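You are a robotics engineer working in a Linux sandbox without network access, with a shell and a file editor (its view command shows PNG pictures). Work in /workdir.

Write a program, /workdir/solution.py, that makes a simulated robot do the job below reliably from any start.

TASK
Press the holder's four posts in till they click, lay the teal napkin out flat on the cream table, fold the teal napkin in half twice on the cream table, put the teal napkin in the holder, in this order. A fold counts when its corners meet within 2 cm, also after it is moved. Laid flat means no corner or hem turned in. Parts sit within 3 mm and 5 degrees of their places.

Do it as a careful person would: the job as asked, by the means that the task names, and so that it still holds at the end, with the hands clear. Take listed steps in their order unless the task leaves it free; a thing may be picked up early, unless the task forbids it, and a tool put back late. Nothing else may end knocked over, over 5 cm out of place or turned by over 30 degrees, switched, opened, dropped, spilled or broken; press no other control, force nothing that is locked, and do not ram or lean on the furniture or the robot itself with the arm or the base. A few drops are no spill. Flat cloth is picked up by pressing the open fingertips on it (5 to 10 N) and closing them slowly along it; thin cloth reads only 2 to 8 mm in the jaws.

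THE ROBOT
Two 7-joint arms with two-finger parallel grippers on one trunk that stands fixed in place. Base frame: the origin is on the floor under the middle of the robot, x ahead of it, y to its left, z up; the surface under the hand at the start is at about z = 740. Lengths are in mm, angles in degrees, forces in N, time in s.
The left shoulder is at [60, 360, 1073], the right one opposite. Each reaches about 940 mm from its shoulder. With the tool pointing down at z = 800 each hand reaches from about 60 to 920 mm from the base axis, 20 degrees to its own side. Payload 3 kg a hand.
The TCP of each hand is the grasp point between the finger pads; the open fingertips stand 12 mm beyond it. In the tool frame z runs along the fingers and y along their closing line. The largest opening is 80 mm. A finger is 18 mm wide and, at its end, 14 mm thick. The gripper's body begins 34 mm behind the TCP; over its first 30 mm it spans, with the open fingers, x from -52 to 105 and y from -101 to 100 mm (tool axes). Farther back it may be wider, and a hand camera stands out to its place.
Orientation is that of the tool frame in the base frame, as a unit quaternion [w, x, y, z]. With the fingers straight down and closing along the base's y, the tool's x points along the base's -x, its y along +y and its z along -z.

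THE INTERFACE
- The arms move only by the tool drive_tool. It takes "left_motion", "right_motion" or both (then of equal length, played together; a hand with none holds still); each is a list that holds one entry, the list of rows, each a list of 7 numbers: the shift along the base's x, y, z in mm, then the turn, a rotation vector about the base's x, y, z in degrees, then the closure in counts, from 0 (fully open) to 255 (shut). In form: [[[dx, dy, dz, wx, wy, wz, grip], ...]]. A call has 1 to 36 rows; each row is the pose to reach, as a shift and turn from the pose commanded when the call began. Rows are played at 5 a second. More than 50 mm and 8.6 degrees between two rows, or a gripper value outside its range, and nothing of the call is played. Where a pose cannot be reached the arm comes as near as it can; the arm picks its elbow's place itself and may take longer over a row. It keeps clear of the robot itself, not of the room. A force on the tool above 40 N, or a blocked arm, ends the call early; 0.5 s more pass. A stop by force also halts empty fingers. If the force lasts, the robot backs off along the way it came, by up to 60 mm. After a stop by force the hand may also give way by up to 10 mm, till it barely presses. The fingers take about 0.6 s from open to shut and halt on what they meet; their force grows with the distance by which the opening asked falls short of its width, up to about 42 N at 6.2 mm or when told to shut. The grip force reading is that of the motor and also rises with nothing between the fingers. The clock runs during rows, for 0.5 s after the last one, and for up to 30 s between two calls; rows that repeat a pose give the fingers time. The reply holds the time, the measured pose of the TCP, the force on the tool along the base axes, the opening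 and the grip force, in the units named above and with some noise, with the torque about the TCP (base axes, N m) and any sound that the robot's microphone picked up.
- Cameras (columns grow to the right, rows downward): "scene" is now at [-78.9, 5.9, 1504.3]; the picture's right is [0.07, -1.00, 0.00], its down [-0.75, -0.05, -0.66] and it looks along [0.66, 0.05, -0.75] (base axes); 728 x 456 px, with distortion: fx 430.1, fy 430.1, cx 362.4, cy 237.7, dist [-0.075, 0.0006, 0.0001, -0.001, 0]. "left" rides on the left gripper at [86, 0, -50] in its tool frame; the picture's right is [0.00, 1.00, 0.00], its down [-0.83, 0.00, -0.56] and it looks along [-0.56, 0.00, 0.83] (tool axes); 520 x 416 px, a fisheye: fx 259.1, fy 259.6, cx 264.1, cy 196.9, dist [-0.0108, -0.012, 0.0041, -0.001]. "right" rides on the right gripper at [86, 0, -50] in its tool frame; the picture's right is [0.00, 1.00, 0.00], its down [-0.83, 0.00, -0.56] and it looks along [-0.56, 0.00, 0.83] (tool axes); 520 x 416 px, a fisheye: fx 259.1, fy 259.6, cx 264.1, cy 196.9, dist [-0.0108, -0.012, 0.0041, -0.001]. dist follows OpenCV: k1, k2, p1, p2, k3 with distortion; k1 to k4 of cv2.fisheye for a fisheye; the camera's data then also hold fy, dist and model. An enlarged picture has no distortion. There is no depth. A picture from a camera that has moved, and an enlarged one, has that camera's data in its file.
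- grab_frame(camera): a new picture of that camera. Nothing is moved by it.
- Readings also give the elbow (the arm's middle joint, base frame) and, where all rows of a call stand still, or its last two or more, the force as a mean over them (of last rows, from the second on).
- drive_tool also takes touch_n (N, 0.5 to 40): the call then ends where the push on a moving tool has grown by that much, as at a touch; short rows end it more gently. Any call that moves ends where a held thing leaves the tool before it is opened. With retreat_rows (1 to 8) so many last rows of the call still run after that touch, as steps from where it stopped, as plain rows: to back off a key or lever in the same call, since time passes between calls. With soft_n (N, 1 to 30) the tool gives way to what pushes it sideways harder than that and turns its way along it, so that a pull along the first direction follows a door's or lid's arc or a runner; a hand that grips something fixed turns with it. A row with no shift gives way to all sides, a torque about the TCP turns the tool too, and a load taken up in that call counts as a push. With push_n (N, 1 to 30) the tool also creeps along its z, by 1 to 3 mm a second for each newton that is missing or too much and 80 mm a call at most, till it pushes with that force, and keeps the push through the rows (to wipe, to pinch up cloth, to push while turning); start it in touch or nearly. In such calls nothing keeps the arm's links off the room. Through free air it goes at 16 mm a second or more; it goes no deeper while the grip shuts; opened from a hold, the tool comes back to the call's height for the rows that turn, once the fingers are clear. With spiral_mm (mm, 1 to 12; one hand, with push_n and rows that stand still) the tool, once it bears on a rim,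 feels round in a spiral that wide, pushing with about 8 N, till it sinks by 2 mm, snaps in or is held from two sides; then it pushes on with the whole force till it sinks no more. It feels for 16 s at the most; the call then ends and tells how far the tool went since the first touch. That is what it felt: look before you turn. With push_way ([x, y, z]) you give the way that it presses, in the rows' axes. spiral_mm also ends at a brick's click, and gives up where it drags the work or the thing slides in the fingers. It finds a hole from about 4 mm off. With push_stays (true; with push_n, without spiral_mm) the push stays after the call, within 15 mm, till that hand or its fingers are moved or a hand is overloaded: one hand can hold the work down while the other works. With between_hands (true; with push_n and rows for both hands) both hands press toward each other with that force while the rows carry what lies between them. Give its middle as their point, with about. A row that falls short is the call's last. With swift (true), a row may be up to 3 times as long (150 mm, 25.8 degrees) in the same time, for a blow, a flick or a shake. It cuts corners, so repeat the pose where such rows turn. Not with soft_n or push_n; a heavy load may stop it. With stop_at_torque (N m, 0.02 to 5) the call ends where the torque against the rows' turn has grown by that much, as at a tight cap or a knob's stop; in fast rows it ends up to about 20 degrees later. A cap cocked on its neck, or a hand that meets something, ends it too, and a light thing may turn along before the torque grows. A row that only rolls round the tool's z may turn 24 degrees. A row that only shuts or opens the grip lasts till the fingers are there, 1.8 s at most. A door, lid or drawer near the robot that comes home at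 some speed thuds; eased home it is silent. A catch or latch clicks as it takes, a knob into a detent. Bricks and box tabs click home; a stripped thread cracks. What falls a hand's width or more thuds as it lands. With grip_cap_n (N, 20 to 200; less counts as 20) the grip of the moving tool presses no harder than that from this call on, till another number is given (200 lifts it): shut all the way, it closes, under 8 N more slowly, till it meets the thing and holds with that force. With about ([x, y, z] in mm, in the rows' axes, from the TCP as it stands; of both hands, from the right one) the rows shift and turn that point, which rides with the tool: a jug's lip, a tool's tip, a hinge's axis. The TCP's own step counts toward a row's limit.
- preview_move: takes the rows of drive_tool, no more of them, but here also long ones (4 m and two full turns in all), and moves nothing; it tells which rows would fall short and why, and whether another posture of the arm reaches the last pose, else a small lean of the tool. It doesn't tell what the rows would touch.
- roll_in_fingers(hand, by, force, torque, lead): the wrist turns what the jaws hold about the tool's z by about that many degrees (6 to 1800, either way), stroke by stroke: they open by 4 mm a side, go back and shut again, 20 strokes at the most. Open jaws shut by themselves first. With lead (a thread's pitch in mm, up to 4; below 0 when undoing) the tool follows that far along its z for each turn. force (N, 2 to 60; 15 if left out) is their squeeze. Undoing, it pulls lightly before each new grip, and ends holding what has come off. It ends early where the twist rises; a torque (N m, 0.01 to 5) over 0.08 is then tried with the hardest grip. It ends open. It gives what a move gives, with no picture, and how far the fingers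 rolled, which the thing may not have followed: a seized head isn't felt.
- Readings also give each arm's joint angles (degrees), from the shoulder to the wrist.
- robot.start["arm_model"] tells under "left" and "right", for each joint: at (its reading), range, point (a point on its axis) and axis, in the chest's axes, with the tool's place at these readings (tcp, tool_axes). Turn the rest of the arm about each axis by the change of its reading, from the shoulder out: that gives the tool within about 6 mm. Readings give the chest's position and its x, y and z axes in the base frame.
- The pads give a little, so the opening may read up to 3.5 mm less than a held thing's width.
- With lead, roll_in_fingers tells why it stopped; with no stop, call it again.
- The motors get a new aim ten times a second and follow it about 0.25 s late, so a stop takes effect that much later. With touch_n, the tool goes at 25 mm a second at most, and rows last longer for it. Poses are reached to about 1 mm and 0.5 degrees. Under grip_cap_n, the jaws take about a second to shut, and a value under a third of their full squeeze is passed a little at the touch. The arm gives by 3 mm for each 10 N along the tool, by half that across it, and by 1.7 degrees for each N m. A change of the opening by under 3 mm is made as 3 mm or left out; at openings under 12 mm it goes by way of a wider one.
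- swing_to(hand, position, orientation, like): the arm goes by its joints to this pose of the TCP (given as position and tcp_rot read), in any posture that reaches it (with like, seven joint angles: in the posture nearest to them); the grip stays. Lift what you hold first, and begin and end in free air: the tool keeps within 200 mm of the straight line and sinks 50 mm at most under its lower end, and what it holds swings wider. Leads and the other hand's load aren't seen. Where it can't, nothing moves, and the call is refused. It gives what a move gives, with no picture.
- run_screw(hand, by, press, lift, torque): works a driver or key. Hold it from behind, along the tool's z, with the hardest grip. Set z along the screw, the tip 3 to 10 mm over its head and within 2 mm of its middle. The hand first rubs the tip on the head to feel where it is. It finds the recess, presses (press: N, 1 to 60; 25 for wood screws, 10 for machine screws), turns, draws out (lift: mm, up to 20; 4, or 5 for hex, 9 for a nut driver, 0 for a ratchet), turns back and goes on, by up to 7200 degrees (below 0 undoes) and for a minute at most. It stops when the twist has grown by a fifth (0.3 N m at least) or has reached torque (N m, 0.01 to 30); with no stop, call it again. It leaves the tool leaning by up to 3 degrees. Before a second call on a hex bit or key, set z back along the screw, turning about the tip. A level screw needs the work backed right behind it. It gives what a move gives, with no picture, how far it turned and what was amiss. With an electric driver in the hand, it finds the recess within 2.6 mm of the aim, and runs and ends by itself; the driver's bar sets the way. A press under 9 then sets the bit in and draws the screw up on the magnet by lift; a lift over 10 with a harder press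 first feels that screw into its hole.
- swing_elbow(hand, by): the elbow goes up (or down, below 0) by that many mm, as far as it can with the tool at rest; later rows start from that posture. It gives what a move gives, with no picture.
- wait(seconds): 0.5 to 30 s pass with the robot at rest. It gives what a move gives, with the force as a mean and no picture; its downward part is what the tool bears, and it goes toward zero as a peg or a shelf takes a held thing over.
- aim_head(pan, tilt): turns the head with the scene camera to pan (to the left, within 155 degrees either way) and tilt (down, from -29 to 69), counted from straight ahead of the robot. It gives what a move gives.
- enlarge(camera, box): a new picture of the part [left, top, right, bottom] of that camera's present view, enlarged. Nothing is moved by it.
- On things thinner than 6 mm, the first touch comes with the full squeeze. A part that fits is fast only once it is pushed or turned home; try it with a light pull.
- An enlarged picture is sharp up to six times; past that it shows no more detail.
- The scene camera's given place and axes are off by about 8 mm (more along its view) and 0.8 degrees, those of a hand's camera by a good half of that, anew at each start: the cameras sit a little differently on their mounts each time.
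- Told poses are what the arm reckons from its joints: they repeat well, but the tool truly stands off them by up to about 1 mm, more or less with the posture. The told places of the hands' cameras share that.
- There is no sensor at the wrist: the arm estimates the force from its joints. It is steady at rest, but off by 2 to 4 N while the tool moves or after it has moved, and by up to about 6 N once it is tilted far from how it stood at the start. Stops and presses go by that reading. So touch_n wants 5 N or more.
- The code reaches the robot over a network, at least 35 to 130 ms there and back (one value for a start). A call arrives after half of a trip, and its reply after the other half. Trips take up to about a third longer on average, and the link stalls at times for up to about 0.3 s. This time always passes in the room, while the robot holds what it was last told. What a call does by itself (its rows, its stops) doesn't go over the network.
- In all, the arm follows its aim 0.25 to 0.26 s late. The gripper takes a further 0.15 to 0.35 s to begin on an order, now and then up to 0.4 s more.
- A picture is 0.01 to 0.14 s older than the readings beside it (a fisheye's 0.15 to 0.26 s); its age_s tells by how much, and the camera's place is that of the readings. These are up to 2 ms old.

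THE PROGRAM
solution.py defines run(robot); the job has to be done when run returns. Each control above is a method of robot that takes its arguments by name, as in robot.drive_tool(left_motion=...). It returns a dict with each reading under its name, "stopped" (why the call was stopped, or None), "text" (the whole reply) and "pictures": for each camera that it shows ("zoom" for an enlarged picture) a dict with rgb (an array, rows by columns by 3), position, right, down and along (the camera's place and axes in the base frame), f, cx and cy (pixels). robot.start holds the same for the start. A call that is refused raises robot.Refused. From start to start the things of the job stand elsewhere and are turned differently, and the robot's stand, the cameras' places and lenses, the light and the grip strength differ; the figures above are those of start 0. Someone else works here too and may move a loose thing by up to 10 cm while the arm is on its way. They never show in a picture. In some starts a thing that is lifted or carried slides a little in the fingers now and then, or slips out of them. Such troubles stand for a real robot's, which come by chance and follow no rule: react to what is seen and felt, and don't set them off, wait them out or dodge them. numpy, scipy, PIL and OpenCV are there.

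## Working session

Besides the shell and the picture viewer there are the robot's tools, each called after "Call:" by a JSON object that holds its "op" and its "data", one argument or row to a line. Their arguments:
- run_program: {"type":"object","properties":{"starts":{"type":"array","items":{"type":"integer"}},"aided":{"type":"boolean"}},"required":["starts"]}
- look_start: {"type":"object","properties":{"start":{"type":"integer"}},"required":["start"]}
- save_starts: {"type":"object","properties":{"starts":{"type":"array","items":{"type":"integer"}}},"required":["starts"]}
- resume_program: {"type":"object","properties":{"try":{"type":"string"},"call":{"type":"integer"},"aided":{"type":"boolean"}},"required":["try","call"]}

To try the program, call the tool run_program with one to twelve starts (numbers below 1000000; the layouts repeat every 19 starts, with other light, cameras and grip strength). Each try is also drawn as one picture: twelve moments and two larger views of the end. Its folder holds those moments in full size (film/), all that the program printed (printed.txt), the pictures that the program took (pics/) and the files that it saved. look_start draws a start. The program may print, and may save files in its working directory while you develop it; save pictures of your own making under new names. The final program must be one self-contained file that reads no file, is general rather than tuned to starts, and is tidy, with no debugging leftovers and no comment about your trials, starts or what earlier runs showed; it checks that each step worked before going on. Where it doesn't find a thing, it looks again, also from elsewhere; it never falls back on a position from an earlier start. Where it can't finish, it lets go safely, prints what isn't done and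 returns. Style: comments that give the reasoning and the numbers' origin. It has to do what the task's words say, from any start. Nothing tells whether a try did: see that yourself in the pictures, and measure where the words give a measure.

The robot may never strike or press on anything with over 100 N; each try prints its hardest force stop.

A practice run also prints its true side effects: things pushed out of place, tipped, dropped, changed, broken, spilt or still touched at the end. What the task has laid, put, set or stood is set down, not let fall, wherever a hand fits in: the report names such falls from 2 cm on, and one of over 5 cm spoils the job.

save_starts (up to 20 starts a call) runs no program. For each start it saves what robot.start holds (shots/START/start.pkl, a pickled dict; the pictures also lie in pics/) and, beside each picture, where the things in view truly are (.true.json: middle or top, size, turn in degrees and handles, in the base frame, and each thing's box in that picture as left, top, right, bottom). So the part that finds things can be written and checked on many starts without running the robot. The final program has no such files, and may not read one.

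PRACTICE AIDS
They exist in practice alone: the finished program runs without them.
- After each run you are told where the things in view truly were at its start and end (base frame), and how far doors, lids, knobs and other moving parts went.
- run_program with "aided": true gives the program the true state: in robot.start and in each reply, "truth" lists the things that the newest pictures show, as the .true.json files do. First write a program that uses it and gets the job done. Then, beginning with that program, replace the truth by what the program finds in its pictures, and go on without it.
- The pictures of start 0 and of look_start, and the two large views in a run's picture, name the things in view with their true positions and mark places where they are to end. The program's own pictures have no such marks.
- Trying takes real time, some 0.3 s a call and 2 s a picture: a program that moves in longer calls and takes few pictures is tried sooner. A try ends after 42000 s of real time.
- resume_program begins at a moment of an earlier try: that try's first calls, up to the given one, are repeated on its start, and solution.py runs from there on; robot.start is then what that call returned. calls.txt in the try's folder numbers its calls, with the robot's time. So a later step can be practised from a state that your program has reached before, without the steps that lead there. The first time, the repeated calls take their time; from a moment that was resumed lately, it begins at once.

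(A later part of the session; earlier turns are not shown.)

```bash
cd /workdir; ls; ls src runs; wc -l src/*.py; cat src/a_core.py
```

```text
pics
runs
shots
solution.py
src
start0
v
runs:
002_start1
003_start0
004_start0
005_start18
005_start5
005_start9
006_start0
006_start17
006_start18
006_start2
006_start24
006_start7
007_start0
007_start18
007_start24
007_start7
008_start7
009_start0
009_start18
009_start5
009_start7
010_start0
010_start1
010_start15
010_start16
010_start17
010_start18
010_start5
010_start7
011_start1
011_start15
011_start17
011_start32
011_start5
011_start7
012_start32
013_start1
013_start15
013_start32
013_start7
014_start15
015_start1
015_start13
015_start15
015_start17
015_start5
015_start7
016_start0
016_start11
016_start14
016_start16
016_start2
016_start4
016_start7
016_start9

src:
a_core.py
b_vision.py
base0.py
build.py
c_room.py
d_posts.py
dev.py
e_shape.py
f_cloth.py
layouts.py
lg.sh
sheet.py
x1.py
x2.py
x3.py
x4.py
z1.py
z2.py
  335 src/a_core.py
  297 src/b_vision.py
   63 src/base0.py
   16 src/build.py
  266 src/c_room.py
  312 src/d_posts.py
   34 src/dev.py
   40 src/e_shape.py
   74 src/f_cloth.py
   13 src/layouts.py
   28 src/sheet.py
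   26 src/x1.py
   31 src/x2.py
    8 src/x3.py
   24 src/x4.py
   15 src/z1.py
   93 src/z2.py
 1675 total
import math

import cv2
import numpy as np
from scipy import ndimage, optimize
from scipy.spatial.transform import Rotation
import time, pickle, json  # DEV
np.set_printoptions(precision=1, suppress=True, linewidth=200)  # DEV
def log(*a): open("log.txt", "a").write(" ".join(str(x) for x in a) + "\n")  # DEV

# Lengths are in mm, angles in degrees, forces in N; places are in the base frame.

# ---- The robot, from its description ----
HANDS = ("left", "right")
OTHER = {"left": "right", "right": "left"}
SIDE = {"left": 1.0, "right": -1.0}
SHOULDER = {"left": np.array([60.0, 360.0, 1073.0]), "right": np.array([60.0, -360.0, 1073.0])}
DOWN = np.diag([-1.0, 1.0, -1.0])   # fingers down, hand camera toward the robot
UP = np.array([0.0, 0.0, 1.0])
FULL_OPEN = 80.0
TIP = 12.0                          # the fingertips stand this far beyond the TCP
WRIST_BACK, WRIST_OFF = 207.0, 88.0  # the wrist's middle from the TCP (arm model)
ARM_MAX, ARM_MIN = 690.0, 245.0     # shoulder to wrist: 719 stretched, 225 folded, less a margin
ROLL_RANGE = {"left": (-195.0, 105.0), "right": (-105.0, 195.0)}  # last joint, less 14 degrees
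MAX_ROWS = 36

TABLE_Z = 740.0


class Trouble(Exception):
    """A step has failed in a way that trying again does not mend."""


# ---- Geometry ----

def unit(v):
    v = np.asarray(v, float)
    return v / max(np.linalg.norm(v), 1e-9)


def heading(deg):
    """The level unit vector at that angle from the base's x."""
    return np.array([math.cos(math.radians(deg)), math.sin(math.radians(deg))])


def angle_of(v):
    return math.degrees(math.atan2(v[1], v[0]))


def wrap(deg, period=360.0):
    return (deg + period / 2) % period - period / 2


def left_of(v):
    return np.array([-v[1], v[0]])


def at(xy, z):
    return np.array([xy[0], xy[1], z], float)


def dist(a, b):
    return float(np.linalg.norm(np.asarray(a, float) - np.asarray(b, float)))


def placed(points, pose):
    """Points of a thing's own plane in the base frame; its pose is (x, y, angle)."""
    u = heading(pose[2])
    return np.asarray(pose[:2]) + np.asarray(points, float) @ np.array([u, left_of(u)])


def rectangle(length, width):
    return np.array([[-1, -1], [1, -1], [1, 1], [-1, 1]]) * [length / 2, width / 2]


class Pose:
    """A tool pose: the TCP, a yaw about the vertical and a lean.

    At yaw 0 the hand camera looks along +x and the jaws close along y. The
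    lean is a level vector: the fingers point that way by its length in degrees.
    Blending these numbers never winds the wrist the long way round.
    """

    def __init__(self, p, yaw=0.0, lean=(0.0, 0.0)):
        self.p, self.yaw, self.lean = np.array(p, float), float(yaw), np.array(lean, float)

    @property
    def rot(self):
        swing = Rotation.from_rotvec([self.lean[1], -self.lean[0], 0.0], degrees=True)
        return (swing * Rotation.from_euler("z", self.yaw, degrees=True)).as_matrix() @ DOWN

    def moved(self, shift):
        return Pose(self.p + shift, self.yaw, self.lean)

    @property
    def tilt(self):
        return float(self.lean @ heading(self.yaw))

    def at_height(self, z):
        return Pose(at(self.p, z), self.yaw, self.lean)

    def blend(self, other, t):
        return Pose(self.p + t * (other.p - self.p), self.yaw + t * (other.yaw - self.yaw),
                    self.lean + t * (other.lean - self.lean))
    def __repr__(self): return f"<{self.p} yaw {self.yaw:.0f} lean {self.lean}>"  # DEV


def tilted(p, yaw, tilt):
    """A pose tilted about the jaws' closing line, so both fingertips stay level; above 0 the camera dips."""
    return Pose(p, yaw, tilt * heading(yaw))


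def bearing(hand, p):
    """The direction from that hand's shoulder to a place."""
    return angle_of(np.asarray(p)[:2] - SHOULDER[hand][:2])


def wrist_of(hand, pose):
    z = pose.rot[:, 2]
    flange = pose.p - WRIST_BACK * z
    # The wrist's middle lies beside the tool's axis, toward the forearm, which comes from above.
    back = SHOULDER[hand] + 150.0 * UP - flange
    return flange + WRIST_OFF * unit(back - (back @ z) * z)


def stretch(hand, pose):
    return dist(wrist_of(hand, pose), SHOULDER[hand])


def reaches(hand, pose, spare=0.0):
    low, high = ROLL_RANGE[hand]
    return (ARM_MIN + spare <= stretch(hand, pose) <= ARM_MAX - spare
            and low <= pose.yaw - bearing(hand, pose.p) <= high)


# ---- Cameras ----

class View:
    """A picture with its camera's place, corrected by a mount error (turn, shift in its axes)."""

    def __init__(self, picture, error=np.zeros(6)):
        self.picture, self.rgb = picture, picture["rgb"]
        told = np.array([picture["right"], picture["down"], picture["along"]], float).T
        told = Rotation.from_matrix(told).as_matrix()
        self.axes = told @ Rotation.from_rotvec(error[:3], degrees=True).as_matrix()
        self.eye = np.asarray(picture["position"], float) + told @ error[3:]
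        self.focal = np.array([picture["f"], picture.get("fy", picture["f"])])
        self.middle = np.array([picture["cx"], picture["cy"]])
        self.size = np.array(self.rgb.shape[1::-1])

    def project(self, points):
        """The pixels of points (any shape ending in 3)."""
        c = (np.asarray(points, float) - self.eye) @ self.axes
        k, model = self.picture.get("dist"), self.picture.get("model")
        if model == "fisheye":
            r = np.maximum(np.hypot(c[..., 0], c[..., 1]), 1e-9)
            t = np.arctan2(r, c[..., 2])
            bent = t * (1 + k[0] * t ** 2 + k[1] * t ** 4 + k[2] * t ** 6 + k[3] * t ** 8)
            xy = c[..., :2] * (np.where(t < 1.5, bent, 9.0) / r)[..., None]
        else:
            xy = c[..., :2] / np.maximum(c[..., 2:], 1.0)
            if model == "radial":
                x, y = np.clip(xy[..., 0], -1.5, 1.5), np.clip(xy[..., 1], -1.5, 1.5)
                r2 = x * x + y * y
                gain = 1 + k[0] * r2 + k[1] * r2 ** 2 + k[4] * r2 ** 3
                xy = np.stack([x * gain + 2 * k[2] * x * y + k[3] * (r2 + 2 * x * x),
                               y * gain + k[2] * (r2 + 2 * y * y) + 2 * k[3] * x * y], -1)
        return xy * self.focal + self.middle

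    def rays(self, pixels):
        """Unit directions in the base frame through pixels (n by 2)."""
        xy = (np.asarray(pixels, float).reshape(-1, 1, 2) - self.middle) / self.focal
        k, model = self.picture.get("dist"), self.picture.get("model")
        if model == "fisheye":
            xy = cv2.fisheye.undistortPoints(xy, np.eye(3), np.asarray(k, float))
        elif model == "radial":
            xy = cv2.undistortPoints(xy, np.eye(3), np.asarray(k, float))
        d = np.c_[xy.reshape(-1, 2), np.ones(len(xy))] @ self.axes.T
        return d / np.linalg.norm(d, axis=1, keepdims=True)

    def on_level(self, pixels, z):
        """Where the rays through pixels meet the level plane at height z (n by 2)."""
        d = self.rays(pixels)
        return (self.eye + d * ((z - self.eye[2]) / np.minimum(d[:, 2], -1e-3))[:, None])[:, :2]

    def sample(self, points, image=None):
        """The picture's values at points (rows by columns by 3); 0 outside the picture."""
        uv = self.project(points).astype(np.float32)
        return cv2.remap(self.rgb if image is None else image, uv[..., 0], uv[..., 1], cv2.INTER_LINEAR)


class Chart:
    """A level map seen from above, with x up and y to the left, `step` mm to a cell."""

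    def __init__(self, centre, half, step):
        self.step = step
        self.origin = np.asarray(centre[:2], float) + half
        self.shape = tuple(np.round(np.ones(2) * 2 * half / step).astype(int) + 1)

    def places(self, cells):
        return self.origin - np.asarray(cells, float)[..., ::-1] * self.step

    def cells(self, places):
        """(column, row) of places."""
        return ((self.origin - np.asarray(places, float)[..., :2]) / self.step)[..., ::-1]

    def grid(self, z):
        rows, cols = np.indices(self.shape)
        return np.dstack([self.places(np.dstack([cols, rows])), np.full(self.shape, float(z))])

    def mask(self, polygon):
        out = np.zeros(self.shape, np.uint8)
        cv2.fillPoly(out, [np.round(self.cells(polygon) * 16).astype(np.int32)], 1, shift=4)
        return out > 0


# ---- The robot's calls ----

class Rig:
    """Keeps the latest readings and turns poses into rows."""

    def __init__(self, robot):
        self.robot = robot
        self.now = dict(robot.start)
        self.opening = {h: self.width(h) if self.width(h) > 16 else 0.0 for h in HANDS}
        self.mount = {c: np.zeros(6) for c in ("scene",) + HANDS}
        self.clicks = 0

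    def note(self, reply):
        self.now.update(reply)
        self.clicks += "snap" in str(reply.get("heard"))
        if reply.get("heard"): log("      heard", reply["heard"], self.now["time_s"])  # DEV
        if self.now["left_elbow"][1] > 410: log("      ELBOW", self.now["left_elbow"], self.pose("left"), self.now["left_joint angles"])  # DEV
        return reply

    def width(self, hand):
        return self.now[hand + "_width"]

    def force(self, hand):
        return np.array(self.now[hand + "_wrist_force"], float)

    def rot(self, hand):
        w, x, y, z = self.now[hand + "_tcp_rot"]
        return Rotation.from_quat([x, y, z, w]).as_matrix()

    def pose(self, hand):
        rot, p = self.rot(hand), self.now[hand + "_position"]
        z = rot[:, 2]
        lean = unit(z[:2]) * math.degrees(math.acos(np.clip(-z[2], -1, 1)))
        yaw = angle_of((Pose(p, 0.0, lean).rot @ DOWN).T @ -rot[:, 0])
        middle = bearing(hand, p) + np.mean(ROLL_RANGE[hand])
        return Pose(p, middle + wrap(yaw - middle), lean)

    def play(self, rows, **options):
        """Plays {hand: [(pose or None for 'stay', opening), ...]}; a stop ends it."""
        count = len(next(iter(rows.values())))
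        base = {h: (self.pose(h).p, self.rot(h)) for h in rows}
        for first in range(0, count, MAX_ROWS):
            motions = {}
            for hand, steps in rows.items():
                p0, rot0 = base[hand]
                out = []
                for pose, opening in steps[first:first + MAX_ROWS]:
                    p, rot = (p0, rot0) if pose is None else (pose.p, pose.rot)
                    turn = Rotation.from_matrix(rot @ rot0.T).as_rotvec(degrees=True)
                    out.append([*map(float, p - p0), *map(float, turn),
                                int(round(255 * (1 - opening / FULL_OPEN)))])
                base[hand], self.opening[hand] = (p, rot), opening
                motions[hand + "_motion"] = [out]
            reply = self.note(self.robot.drive_tool(**motions, **options))
            if reply["stopped"]:
                log("      stop:", reply["stopped"][:110], {h: self.pose(h) for h in rows})  # DEV
                break
        return reply

    def follow(self, ways, speed=200.0, opening=None, rest=0, **options):
        """Takes the hands through {hand: [poses]} together, starting and ending gently."""
        ways = {h: [self.pose(h)] + list(w) for h, w in ways.items()}
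        legs = len(next(iter(ways.values()))) - 1
        # Each leg's length in rows: five rows a second, at most 45 mm and 7.5 degrees a row.
        spans = [max(max(dist(w[i].p, w[i + 1].p) / min(speed / 5, 45.0),
                         math.hypot(w[i + 1].yaw - w[i].yaw, dist(w[i].lean, w[i + 1].lean)) / 7.0, 1e-3)
                     for w in ways.values()) for i in range(legs)]
        marks = np.r_[0.0, np.cumsum(spans)]
        count = math.ceil(marks[-1]) + (1 if marks[-1] > 1.5 else 0)
        steps = np.ones(count)
        steps[[0, -1]] = 0.5
        times = np.interp(np.cumsum(steps) / steps.sum() * marks[-1], marks, np.arange(legs + 1))
        rows = {}
        for hand, way in ways.items():
            gap = self.opening[hand] if opening is None else opening
            poses = [way[min(int(t), legs - 1)].blend(way[min(int(t), legs - 1) + 1], t - min(int(t), legs - 1))
                     for t in times]
            rows[hand] = [(pose, gap) for pose in poses + poses[-1:] * rest]
        return self.play(rows, **options)

    def go(self, goals, **options):
        return self.follow({h: [pose] for h, pose in goals.items()}, **options)

    def set_jaws(self, hands, opening, rows=1, rest=2, **options):
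        """Takes the jaws to that opening in so many rows, with the hands at rest."""
        return self.play({h: [(None, w) for w in np.linspace(self.opening[h], opening, rows + 1)[1:]]
                          + [(None, opening)] * rest for h in hands}, **options)

    def swing(self, hand, pose, joints):
        """Goes to a pose by the joints, to the posture nearest to those angles; by rows if that is refused."""
        x, y, z, w = map(float, Rotation.from_matrix(pose.rot).as_quat())
        try:
            self.note(self.robot.swing_to(hand=hand, position=pose.p.tolist(), orientation=[w, x, y, z],
                                          like=[float(angle) for angle in joints]))
        except self.robot.Refused:
            log("      swing refused")  # DEV
            self.go({hand: pose})

    def wait(self, seconds):
        return self.note(self.robot.wait(seconds=seconds))

    def look(self, camera):
        picture = self.note(self.robot.grab_frame(camera=camera))["pictures"][camera]
        return View(picture, self.mount[camera])

    def enlarge(self, view, points):
        """The part of the head's present view that holds these points, enlarged."""
        pixels = view.project(points)
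        box = np.r_[np.maximum(pixels.min(0), 0), np.minimum(pixels.max(0), view.size - 1)]
        reply = self.note(self.robot.enlarge(camera="scene", box=[int(v) for v in box]))
        return View(reply["pictures"]["zoom"], self.mount["scene"])
# DEV<


def devtruth(rig, name):
    t = rig.now.get("truth") or []
    t = t["things"] if isinstance(t, dict) else t
    return [(x.get("centre"), x.get("tilt"), x.get("yaw")) if "own_corners" not in x else (np.array(x["own_corners"]).astype(int).tolist(), x["lies_open"], x["top_z"]) for x in t if x["name"] == name]
# DEV>
```

```bash
cd /workdir; cat src/d_posts.py
```

```text
# ---- Step 1: the posts ----

POST_HOLD = 41.0    # the TCP above a held post's foot: the post's top stays 6 mm under the palm
STRAIGHT_DOWN = [0.0, 0.0, -1.0]
LIGHT_PUSH = 9.0    # well over the 4 N by which the force reading may be off
LOOSE_SEEN = 0.5    # where no post is known to be: true ones score from 0.6, edges of other things under 0.5


class Posts:
    """Takes the posts from their block and presses them into the holder."""

    def __init__(self, room):
        self.room, self.rig = room, room.rig
        self.in_block = [0, 1, 2, 3] * 2    # seats that may hold a post, each to be tried twice
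        self.loose = False                  # whether a post is out of the block and in no hand
        self.stood = None                   # where that post was stood, if it was

    def pose_over(self, hand, place, z, tilt=0.0, spare=0.0):
        """The pose that has a held post's foot at that place and height, or None."""
        return self.room.pose_at(hand, at(place, z + POST_HOLD), tilts=(tilt,), spare=spare)

    def lift(self, hand):
        self.rig.go({hand: self.rig.pose(hand).moved(22 * UP)}, speed=50)
        self.rig.go({hand: self.rig.pose(hand).at_height(TRAVEL_Z)})

    def take_from_block(self):
        """Takes the farthest post with the left hand, which may tilt for those close to its shoulder."""
        if not self.in_block:
            raise Trouble("a post is missing")
        self.room.sight_block()
        places = placed(SEATS, self.room.block)
        seat = max(self.in_block, key=lambda k: dist(places[k], SHOULDER["left"][:2]))
        # Within 55 degrees of crosswise, the fingers pass between the neighbours.
        pose = self.room.pose_at("left", at(places[seat], POST_FOOT_Z + POST_HOLD), wrap(self.room.block[2], 180),
                                 range(-55, 56, 5), (0, -10, -20, -30))
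        if pose is None:
            raise Trouble("a post in the block is out of reach")
        self.in_block.remove(seat)
        if not self.room.grip_post("left", pose, POST_FOOT_Z):
            return None
        self.in_block = [k for k in self.in_block if k != seat]
        self.lift("left")
        return "left"

    def take_upright(self, place, foot_z, hole):
        """Takes a post that stands free, if it can with a hand that reaches the hole."""
        for hand in sorted(HANDS, key=lambda h: not self.reached_by(h, hole)):
            pose = self.room.pose_at(hand, at(place, foot_z + POST_HOLD + 1), tilts=(0, 15, -20))
            if pose is not None:
                self.room.park([OTHER[hand]])
                if not self.room.grip_post(hand, pose, foot_z):
                    return None
                self.lift(hand)
                return hand
        return None

    def take_lying(self, post, level):
        """One hand takes a lying post by its foot and offers the ball to the other, which is returned."""
        # The ball must point away from the camera, where the hand's body is short.
        grip = at(placed([12.0 - POST_LENGTH / 2, 0.0], post), level + TIP + 1.5)
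        options = []
        for hand in HANDS:
            middle = bearing(hand, grip) + np.mean(ROLL_RANGE[hand])
            yaw = middle + wrap(post[2] - middle)
            pose = self.room.pose_at(hand, grip, yaw, range(-30, 31, 5), (0, 12, -15, -28))
            if pose is not None:
                options.append((abs(pose.yaw - yaw) + abs(pose.tilt), hand, pose))
        if not options:
            return None
        _, giver, pose = min(options, key=lambda option: option[0])
        taker = OTHER[giver]
        self.room.park([taker])
        pose = pose.moved(9 * abs(math.sin(math.radians(pose.tilt))) * UP)     # a tilted finger's corner dips
        self.room.travel(giver, pose.at_height(TRAVEL_Z), opening=POST_JAWS)
        self.rig.go({giver: pose.at_height(HOLDER_Z + 85)}, speed=100)     # the hand's body is over any post
        self.room.settle(giver, pose.at_height(HOLDER_Z + 85))
        self.rig.go({giver: pose}, touch_n=8)
        if self.rig.pose(giver).p[2] < pose.p[2] + 4:
            self.rig.set_jaws([giver], 0.0, rows=3)
        log("  lying grip", giver, pose, self.rig.pose(giver), self.rig.width(giver))  # DEV
        if not self.room.holds_post(giver):
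            self.room.let_go_post(giver)
            return None
        self.lift(giver)
        # Each hand leans by 45 degrees, and their jaws cross, so that the second pair sets the post straight.
        toward = np.array([0.0, -SIDE[giver]])
        offer = tilted(at((self.room.table[0] - 100, 0.0), 930.0), angle_of(toward), pose.tilt + 45)
        if not self.room.travel(giver, Pose(offer.p, offer.yaw, pose.tilt * toward)):
            return giver
        self.rig.go({giver: offer}, rest=1)
        self.room.settle(giver, offer)
        along, under = unit(at(toward, 1)), unit(at(toward, -1))
        take = Pose(offer.p + (pose.p[2] - level - POST_RADIUS) * under + (POST_HOLD + 5 - 12) * along, 0.0, -45 * toward)
        self.rig.go({taker: take.moved(90 * along)}, opening=POST_JAWS)
        self.room.settle(taker, take.moved(90 * along))
        self.rig.go({taker: take}, speed=60, rest=1)
        self.room.settle(taker, take)
        self.rig.set_jaws([taker], 0.0, rows=3)
        log("  handover", offer, take, self.rig.pose(taker), self.rig.width(giver), self.rig.width(taker), self.rig.force(taker))  # DEV
        holder = taker if self.room.holds_post(taker) else giver
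        self.rig.set_jaws([OTHER[holder]], POST_JAWS)
        self.rig.go({giver: offer.moved(-70 * along), taker: take.moved(70 * along)})
        self.rig.go({h: Pose(self.rig.pose(h).p + [0, 80 * SIDE[h], 0], self.rig.pose(h).yaw) for h in HANDS})
        self.room.park([OTHER[holder]])
        return holder

    def views_of_table(self):
        """The head's view, and then the hands' views behind what hides things from it."""
        table = self.room.table
        self.room.park()
        yield "scene", self.room.look_closely(placed(rectangle(*TABLE_SIZE), table))
        for hand in HANDS:
            for spot in ((120, 300), (120, 60), (-150, 250)):
                self.room.park([OTHER[hand]])
                place = within_reach(hand, placed(spot * np.array([1, SIDE[hand]]), table), 720.0)
                pose = self.room.pose_at(hand, at(place, 1000.0), tilts=(0, -20))
                if pose is not None and self.room.travel(hand, pose, rest=1):
                    yield hand, self.room.look(hand)

    def examine(self, view, bar):
        """A close look at a patch of beech: (score, lying or not, pose or place, height of what bears it), or None."""
        room = self.room
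        # Seen from its side, a lying post shows which end is the ball, and an upright one shows as such.
        hand = min(HANDS, key=lambda h: abs(dist(bar[:2], SHOULDER[h][:2]) - 550))
        side = bearing(hand, bar) + wrap(bar[2] + 90 - bearing(hand, bar), 180)
        pose = room.pose_at(hand, at(within_reach(hand, bar, 760.0), HOLDER_Z + 120), side, tilts=(0, -20))
        room.park([OTHER[hand]])
        if pose is None or not room.travel(hand, pose, rest=1):
            return None
        close, cream, holes, fits = room.look(hand), room.cream[hand], placed(HOLES, room.holder), []
        for level in (TABLE_Z, HOLDER_Z):
            middle = view.on_level(view.project(at(bar, TABLE_Z + 12)), level + POST_RADIUS)[0]
            post, score = find_lying_post(close, cream, np.r_[middle, bar[2]], level)
            if room.level_at(post) == level:
                fits.append((score, True, post, level))
            for z in (level,) if level == TABLE_Z else (level, level - 10):     # on the holder or in a hole
                place, score = find_upright_post(close, cream, middle + 25 * unit(view.eye[:2] - middle), z, 24.0)
                nearest = min(range(4), key=lambda k: dist(place, holes[k]))
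                if dist(place, holes[nearest]) < 25 and nearest in room.seated:
                    continue
                if room.level_at(place) == level and (dist(place, holes[nearest]) < 5) == (z < level):
                    fits.append((score, False, place, z))
        log("  examine", bar, fits, devtruth(self.rig, "beech post"))  # DEV
        return max(fits, key=lambda fit: fit[0], default=None)

    def take_loose(self, hole):
        """Takes the post that was stood for the other hand, or seeks one that has fallen or been moved."""
        stood, self.stood = self.stood, None
        if stood is not None:
            return self.take_upright(stood, TABLE_Z, hole)
        room = self.room
        self.rig.wait(6)    # a fallen post rolls on for some seconds
        room.refind_holder()
        room.refind_block()
        stake = [at(p, z) for p in rectangle(16, 16) for z in (HOLDER_Z, POST_FOOT_Z + POST_LENGTH + 2)]
        known = [stake + at(placed(HOLES[k], room.holder), 0) for k in room.seated]
        known += [stake + at(placed(SEATS[k], room.block), 0) for k in set(self.in_block)]
        known += [np.array([at(p, z) for p in placed(rectangle(*BLOCK_SIZE), room.block) for z in (TABLE_Z, BLOCK_Z)])]
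        for camera, view in self.views_of_table():
            for _ in range(2):
                bar = find_beech_bar(view, room.cream[camera], room.table, known)
                if bar is None:
                    break
                score, lying, post, level = self.examine(view, bar) or (0, None, None, None)
                if score > LOOSE_SEEN:
                    return self.take_lying(post, level) if lying else self.take_upright(post, level, hole)
                known.append(np.array([at(p, TABLE_Z + 12) for p in placed(rectangle(60, 12), bar)]))
        # It is not on the table, so it may have dropped back into its seat.
        self.loose, self.in_block = False, self.in_block + [k for k in range(4) if k not in self.in_block]
        return None

    def relay_spot(self):
        """Open table that both hands reach, where a post can stand while the hands change."""
        chart = Chart(self.room.table, np.array([360.0, 510.0]), 5.0)
        teal = self.room.teal_on_table(self.room.look("scene"), "scene", chart)
        space = ndimage.distance_transform_edt(self.room.free_table(chart) & ~teal) * chart.step
        places = chart.grid(0)[..., :2]
        for hand in HANDS:
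            radius = np.linalg.norm(places - SHOULDER[hand][:2], axis=-1)
            space[(radius > 740) | (radius < 350)] = 0
        score = np.minimum(space, 80) - 0.02 * np.linalg.norm(places - self.room.holder[:2], axis=-1)
        return places[np.unravel_index(score.argmax(), score.shape)]

    def push_down(self, hand, force):
        """Pushes straight down with shut jaws till the hand sinks no more, and returns the TCP's height."""
        for _ in range(5):
            self.rig.set_jaws([hand], 0.0, rest=4, push_n=force, push_way=STRAIGHT_DOWN)
            log("  push", force, self.rig.pose(hand), self.rig.force(hand), "t", self.rig.now["time_s"])  # DEV
            if self.rig.force(hand)[2] > 0.8 * force:
                break
        return self.rig.pose(hand).p[2]

    def bear(self, hand, pose):
        """Lowers the held post till its foot bears.

        It begins 34 mm up, since the post may have slid down in the fingers. A touch can be
        a false one, so a push finishes the way.
        """
        self.rig.go({hand: pose.moved(34 * UP)}, rest=1)
        self.rig.go({hand: pose.moved(-16 * UP)}, touch_n=6)
        if self.room.holds_post(hand):
            self.push_down(hand, LIGHT_PUSH)

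    def stand(self, hand):
        """Stands the held post on open table and leaves it."""
        spot = self.relay_spot()
        pose = self.pose_over(hand, spot, TABLE_Z, self.rig.pose(hand).tilt) or self.pose_over(hand, spot, TABLE_Z)
        self.room.travel(hand, pose.moved(34 * UP))
        if self.room.holds_post(hand):
            self.bear(hand, pose)
            self.stood = spot
        self.room.let_go_post(hand)

    def set_in(self, hand, place):
        """Sets the post that stands beside a hole into it. One picture shows both, so the camera's errors cancel."""
        view, pose = self.room.look(hand), self.rig.pose(hand)
        hole = find_hole(view, place, 8.0)
        foot, score = find_foot(view, self.room.cream[hand], pose.p[:2])
        log("  set_in hole", hole, "foot", foot, round(score, 2), pose, devtruth(self.rig, "beech post"))  # DEV
        if hole is None or score < POST_SEEN:
            return False
        # The hole takes the foot within 1 mm. Across the view the picture is that good; along it the
        # foot's bevel makes it look 1.2 mm farther off, and the rest is felt for. The foot is set down
        # afresh each time, since rubbing it over the rim would turn the post in the jaws.
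        ahead = heading(pose.yaw)
        for along, across in [(1.2 + a, 0) for a in (0, 1.5, -1.5, -3, 3, -4.5, 4.5, -6)] + [(1.2, 1.3), (1.2, -1.3)]:
            over = pose.moved(at(hole - foot + along * ahead + across * left_of(ahead), 3.5))
            self.rig.follow({hand: [self.rig.pose(hand).at_height(over.p[2]), over]}, speed=50, rest=1)
            self.room.settle(hand, over)
            if not self.room.holds_post(hand):
                return False
            depth = pose.p[2] - self.push_down(hand, LIGHT_PUSH)
            if 0.7 < depth < 5:     # on the bevel
                depth = pose.p[2] - self.push_down(hand, 14)
            if depth >= 5:          # it drops 10 mm before it meets the catch
                return True
        return False

    def press_home(self, hand, place, clicks):
        """Presses on the ball of the post in a hole till it clicks. A grip would jam it, as the arm gives sideways."""
        self.rig.set_jaws([hand], POST_JAWS, rows=3)
        home = Pose(at(place, POST_FOOT_Z + POST_LENGTH + TIP), self.rig.pose(hand).yaw)
        for _ in range(3):
            if self.rig.clicks > clicks:
                break
            self.rig.follow({hand: [self.rig.pose(hand).at_height(home.p[2] + 12), home.moved(12 * UP)]}, speed=100)
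            self.rig.set_jaws([hand], 0.0)
            self.push_down(hand, LIGHT_PUSH)
            self.push_down(hand, 30)
        self.rig.go({hand: self.rig.pose(hand).at_height(TRAVEL_Z)}, speed=150)
        if self.rig.clicks == clicks:
            raise Trouble("a post does not click home")

    def insert(self, hand, hole):
        """Presses the held post into that hole; True once it has clicked."""
        tilt, clicks = self.rig.pose(hand).tilt, self.rig.clicks
        for side in (1, -1, 1):
            place = placed(HOLES[hole], self.room.holder)
            pose = self.pose_over(hand, place, HOLDER_Z, tilt)
            if pose is None:
                return False
            # Beside the hole as the camera sees it, but not toward the holder's edge.
            aside, inward = side * left_of(heading(pose.yaw)), unit(self.room.holder[:2] - place)
            aside = aside if aside @ inward > 0 else (-aside if aside @ inward < -0.7 else unit(aside - (aside @ inward) * inward))
            self.room.travel(hand, pose.moved(at(20 * aside, 40)), rest=1)
            if not self.room.holds_post(hand):
                return False
            found = find_hole(self.room.look(hand), place, 14.0)
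            if found is None:
                self.room.refind_holder()
                continue
            self.bear(hand, pose.moved(at(found - place + 20 * aside, 0)))
            if self.room.holds_post(hand) and self.set_in(hand, found):
                self.press_home(hand, found, clicks)
                self.room.seated.add(hole)
                return True
            self.rig.go({hand: self.rig.pose(hand).moved(30 * UP)}, speed=50)
        return False

    def reached_by(self, hand, hole, tilt=0.0):
        place = placed(HOLES[hole], self.room.holder)
        return all(self.pose_over(hand, place, HOLDER_Z + lift, t, spare=5.0) for lift in (0, 60) for t in (0.0, tilt))

    def next_hole(self):
        """An empty hole within reach; if there is none, the holder is drawn nearer."""
        for _ in range(3):
            empty = sorted(set(range(4)) - self.room.seated,
                           key=lambda k: -dist(placed(HOLES[k], self.room.holder), SHOULDER["left"][:2]))
            for hand in HANDS:
                for hole in empty:
                    if self.reached_by(hand, hole):
                        return hole
            # 620 mm from the shoulder, every hole lies within the 765 that a hand reaches upright.
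            self.room.slide_holder(np.r_[within_reach("right", self.room.holder, 620.0), self.room.holder[2]], 20, 20)
        raise Trouble("a hole of the holder is out of reach")

    def run(self):
        for _ in range(20):     # a post takes one round, two if it changes hands, more if it slips
            hole = self.next_hole()
            hand = self.take_loose(hole) if self.loose else self.take_from_block()
            if hand is None:
                continue
            devdrop(self, hand)  # DEV
            self.loose = not (self.reached_by(hand, hole, self.rig.pose(hand).tilt) and self.insert(hand, hole))
            if len(self.room.seated) == 4:
                return
            if self.loose and self.room.holds_post(hand):
                self.stand(hand)
            if not self.loose and hand == "right":
                self.room.park([hand])
        raise Trouble("a post would not go in")
def devdrop(posts, hand): pass  # DEV
```

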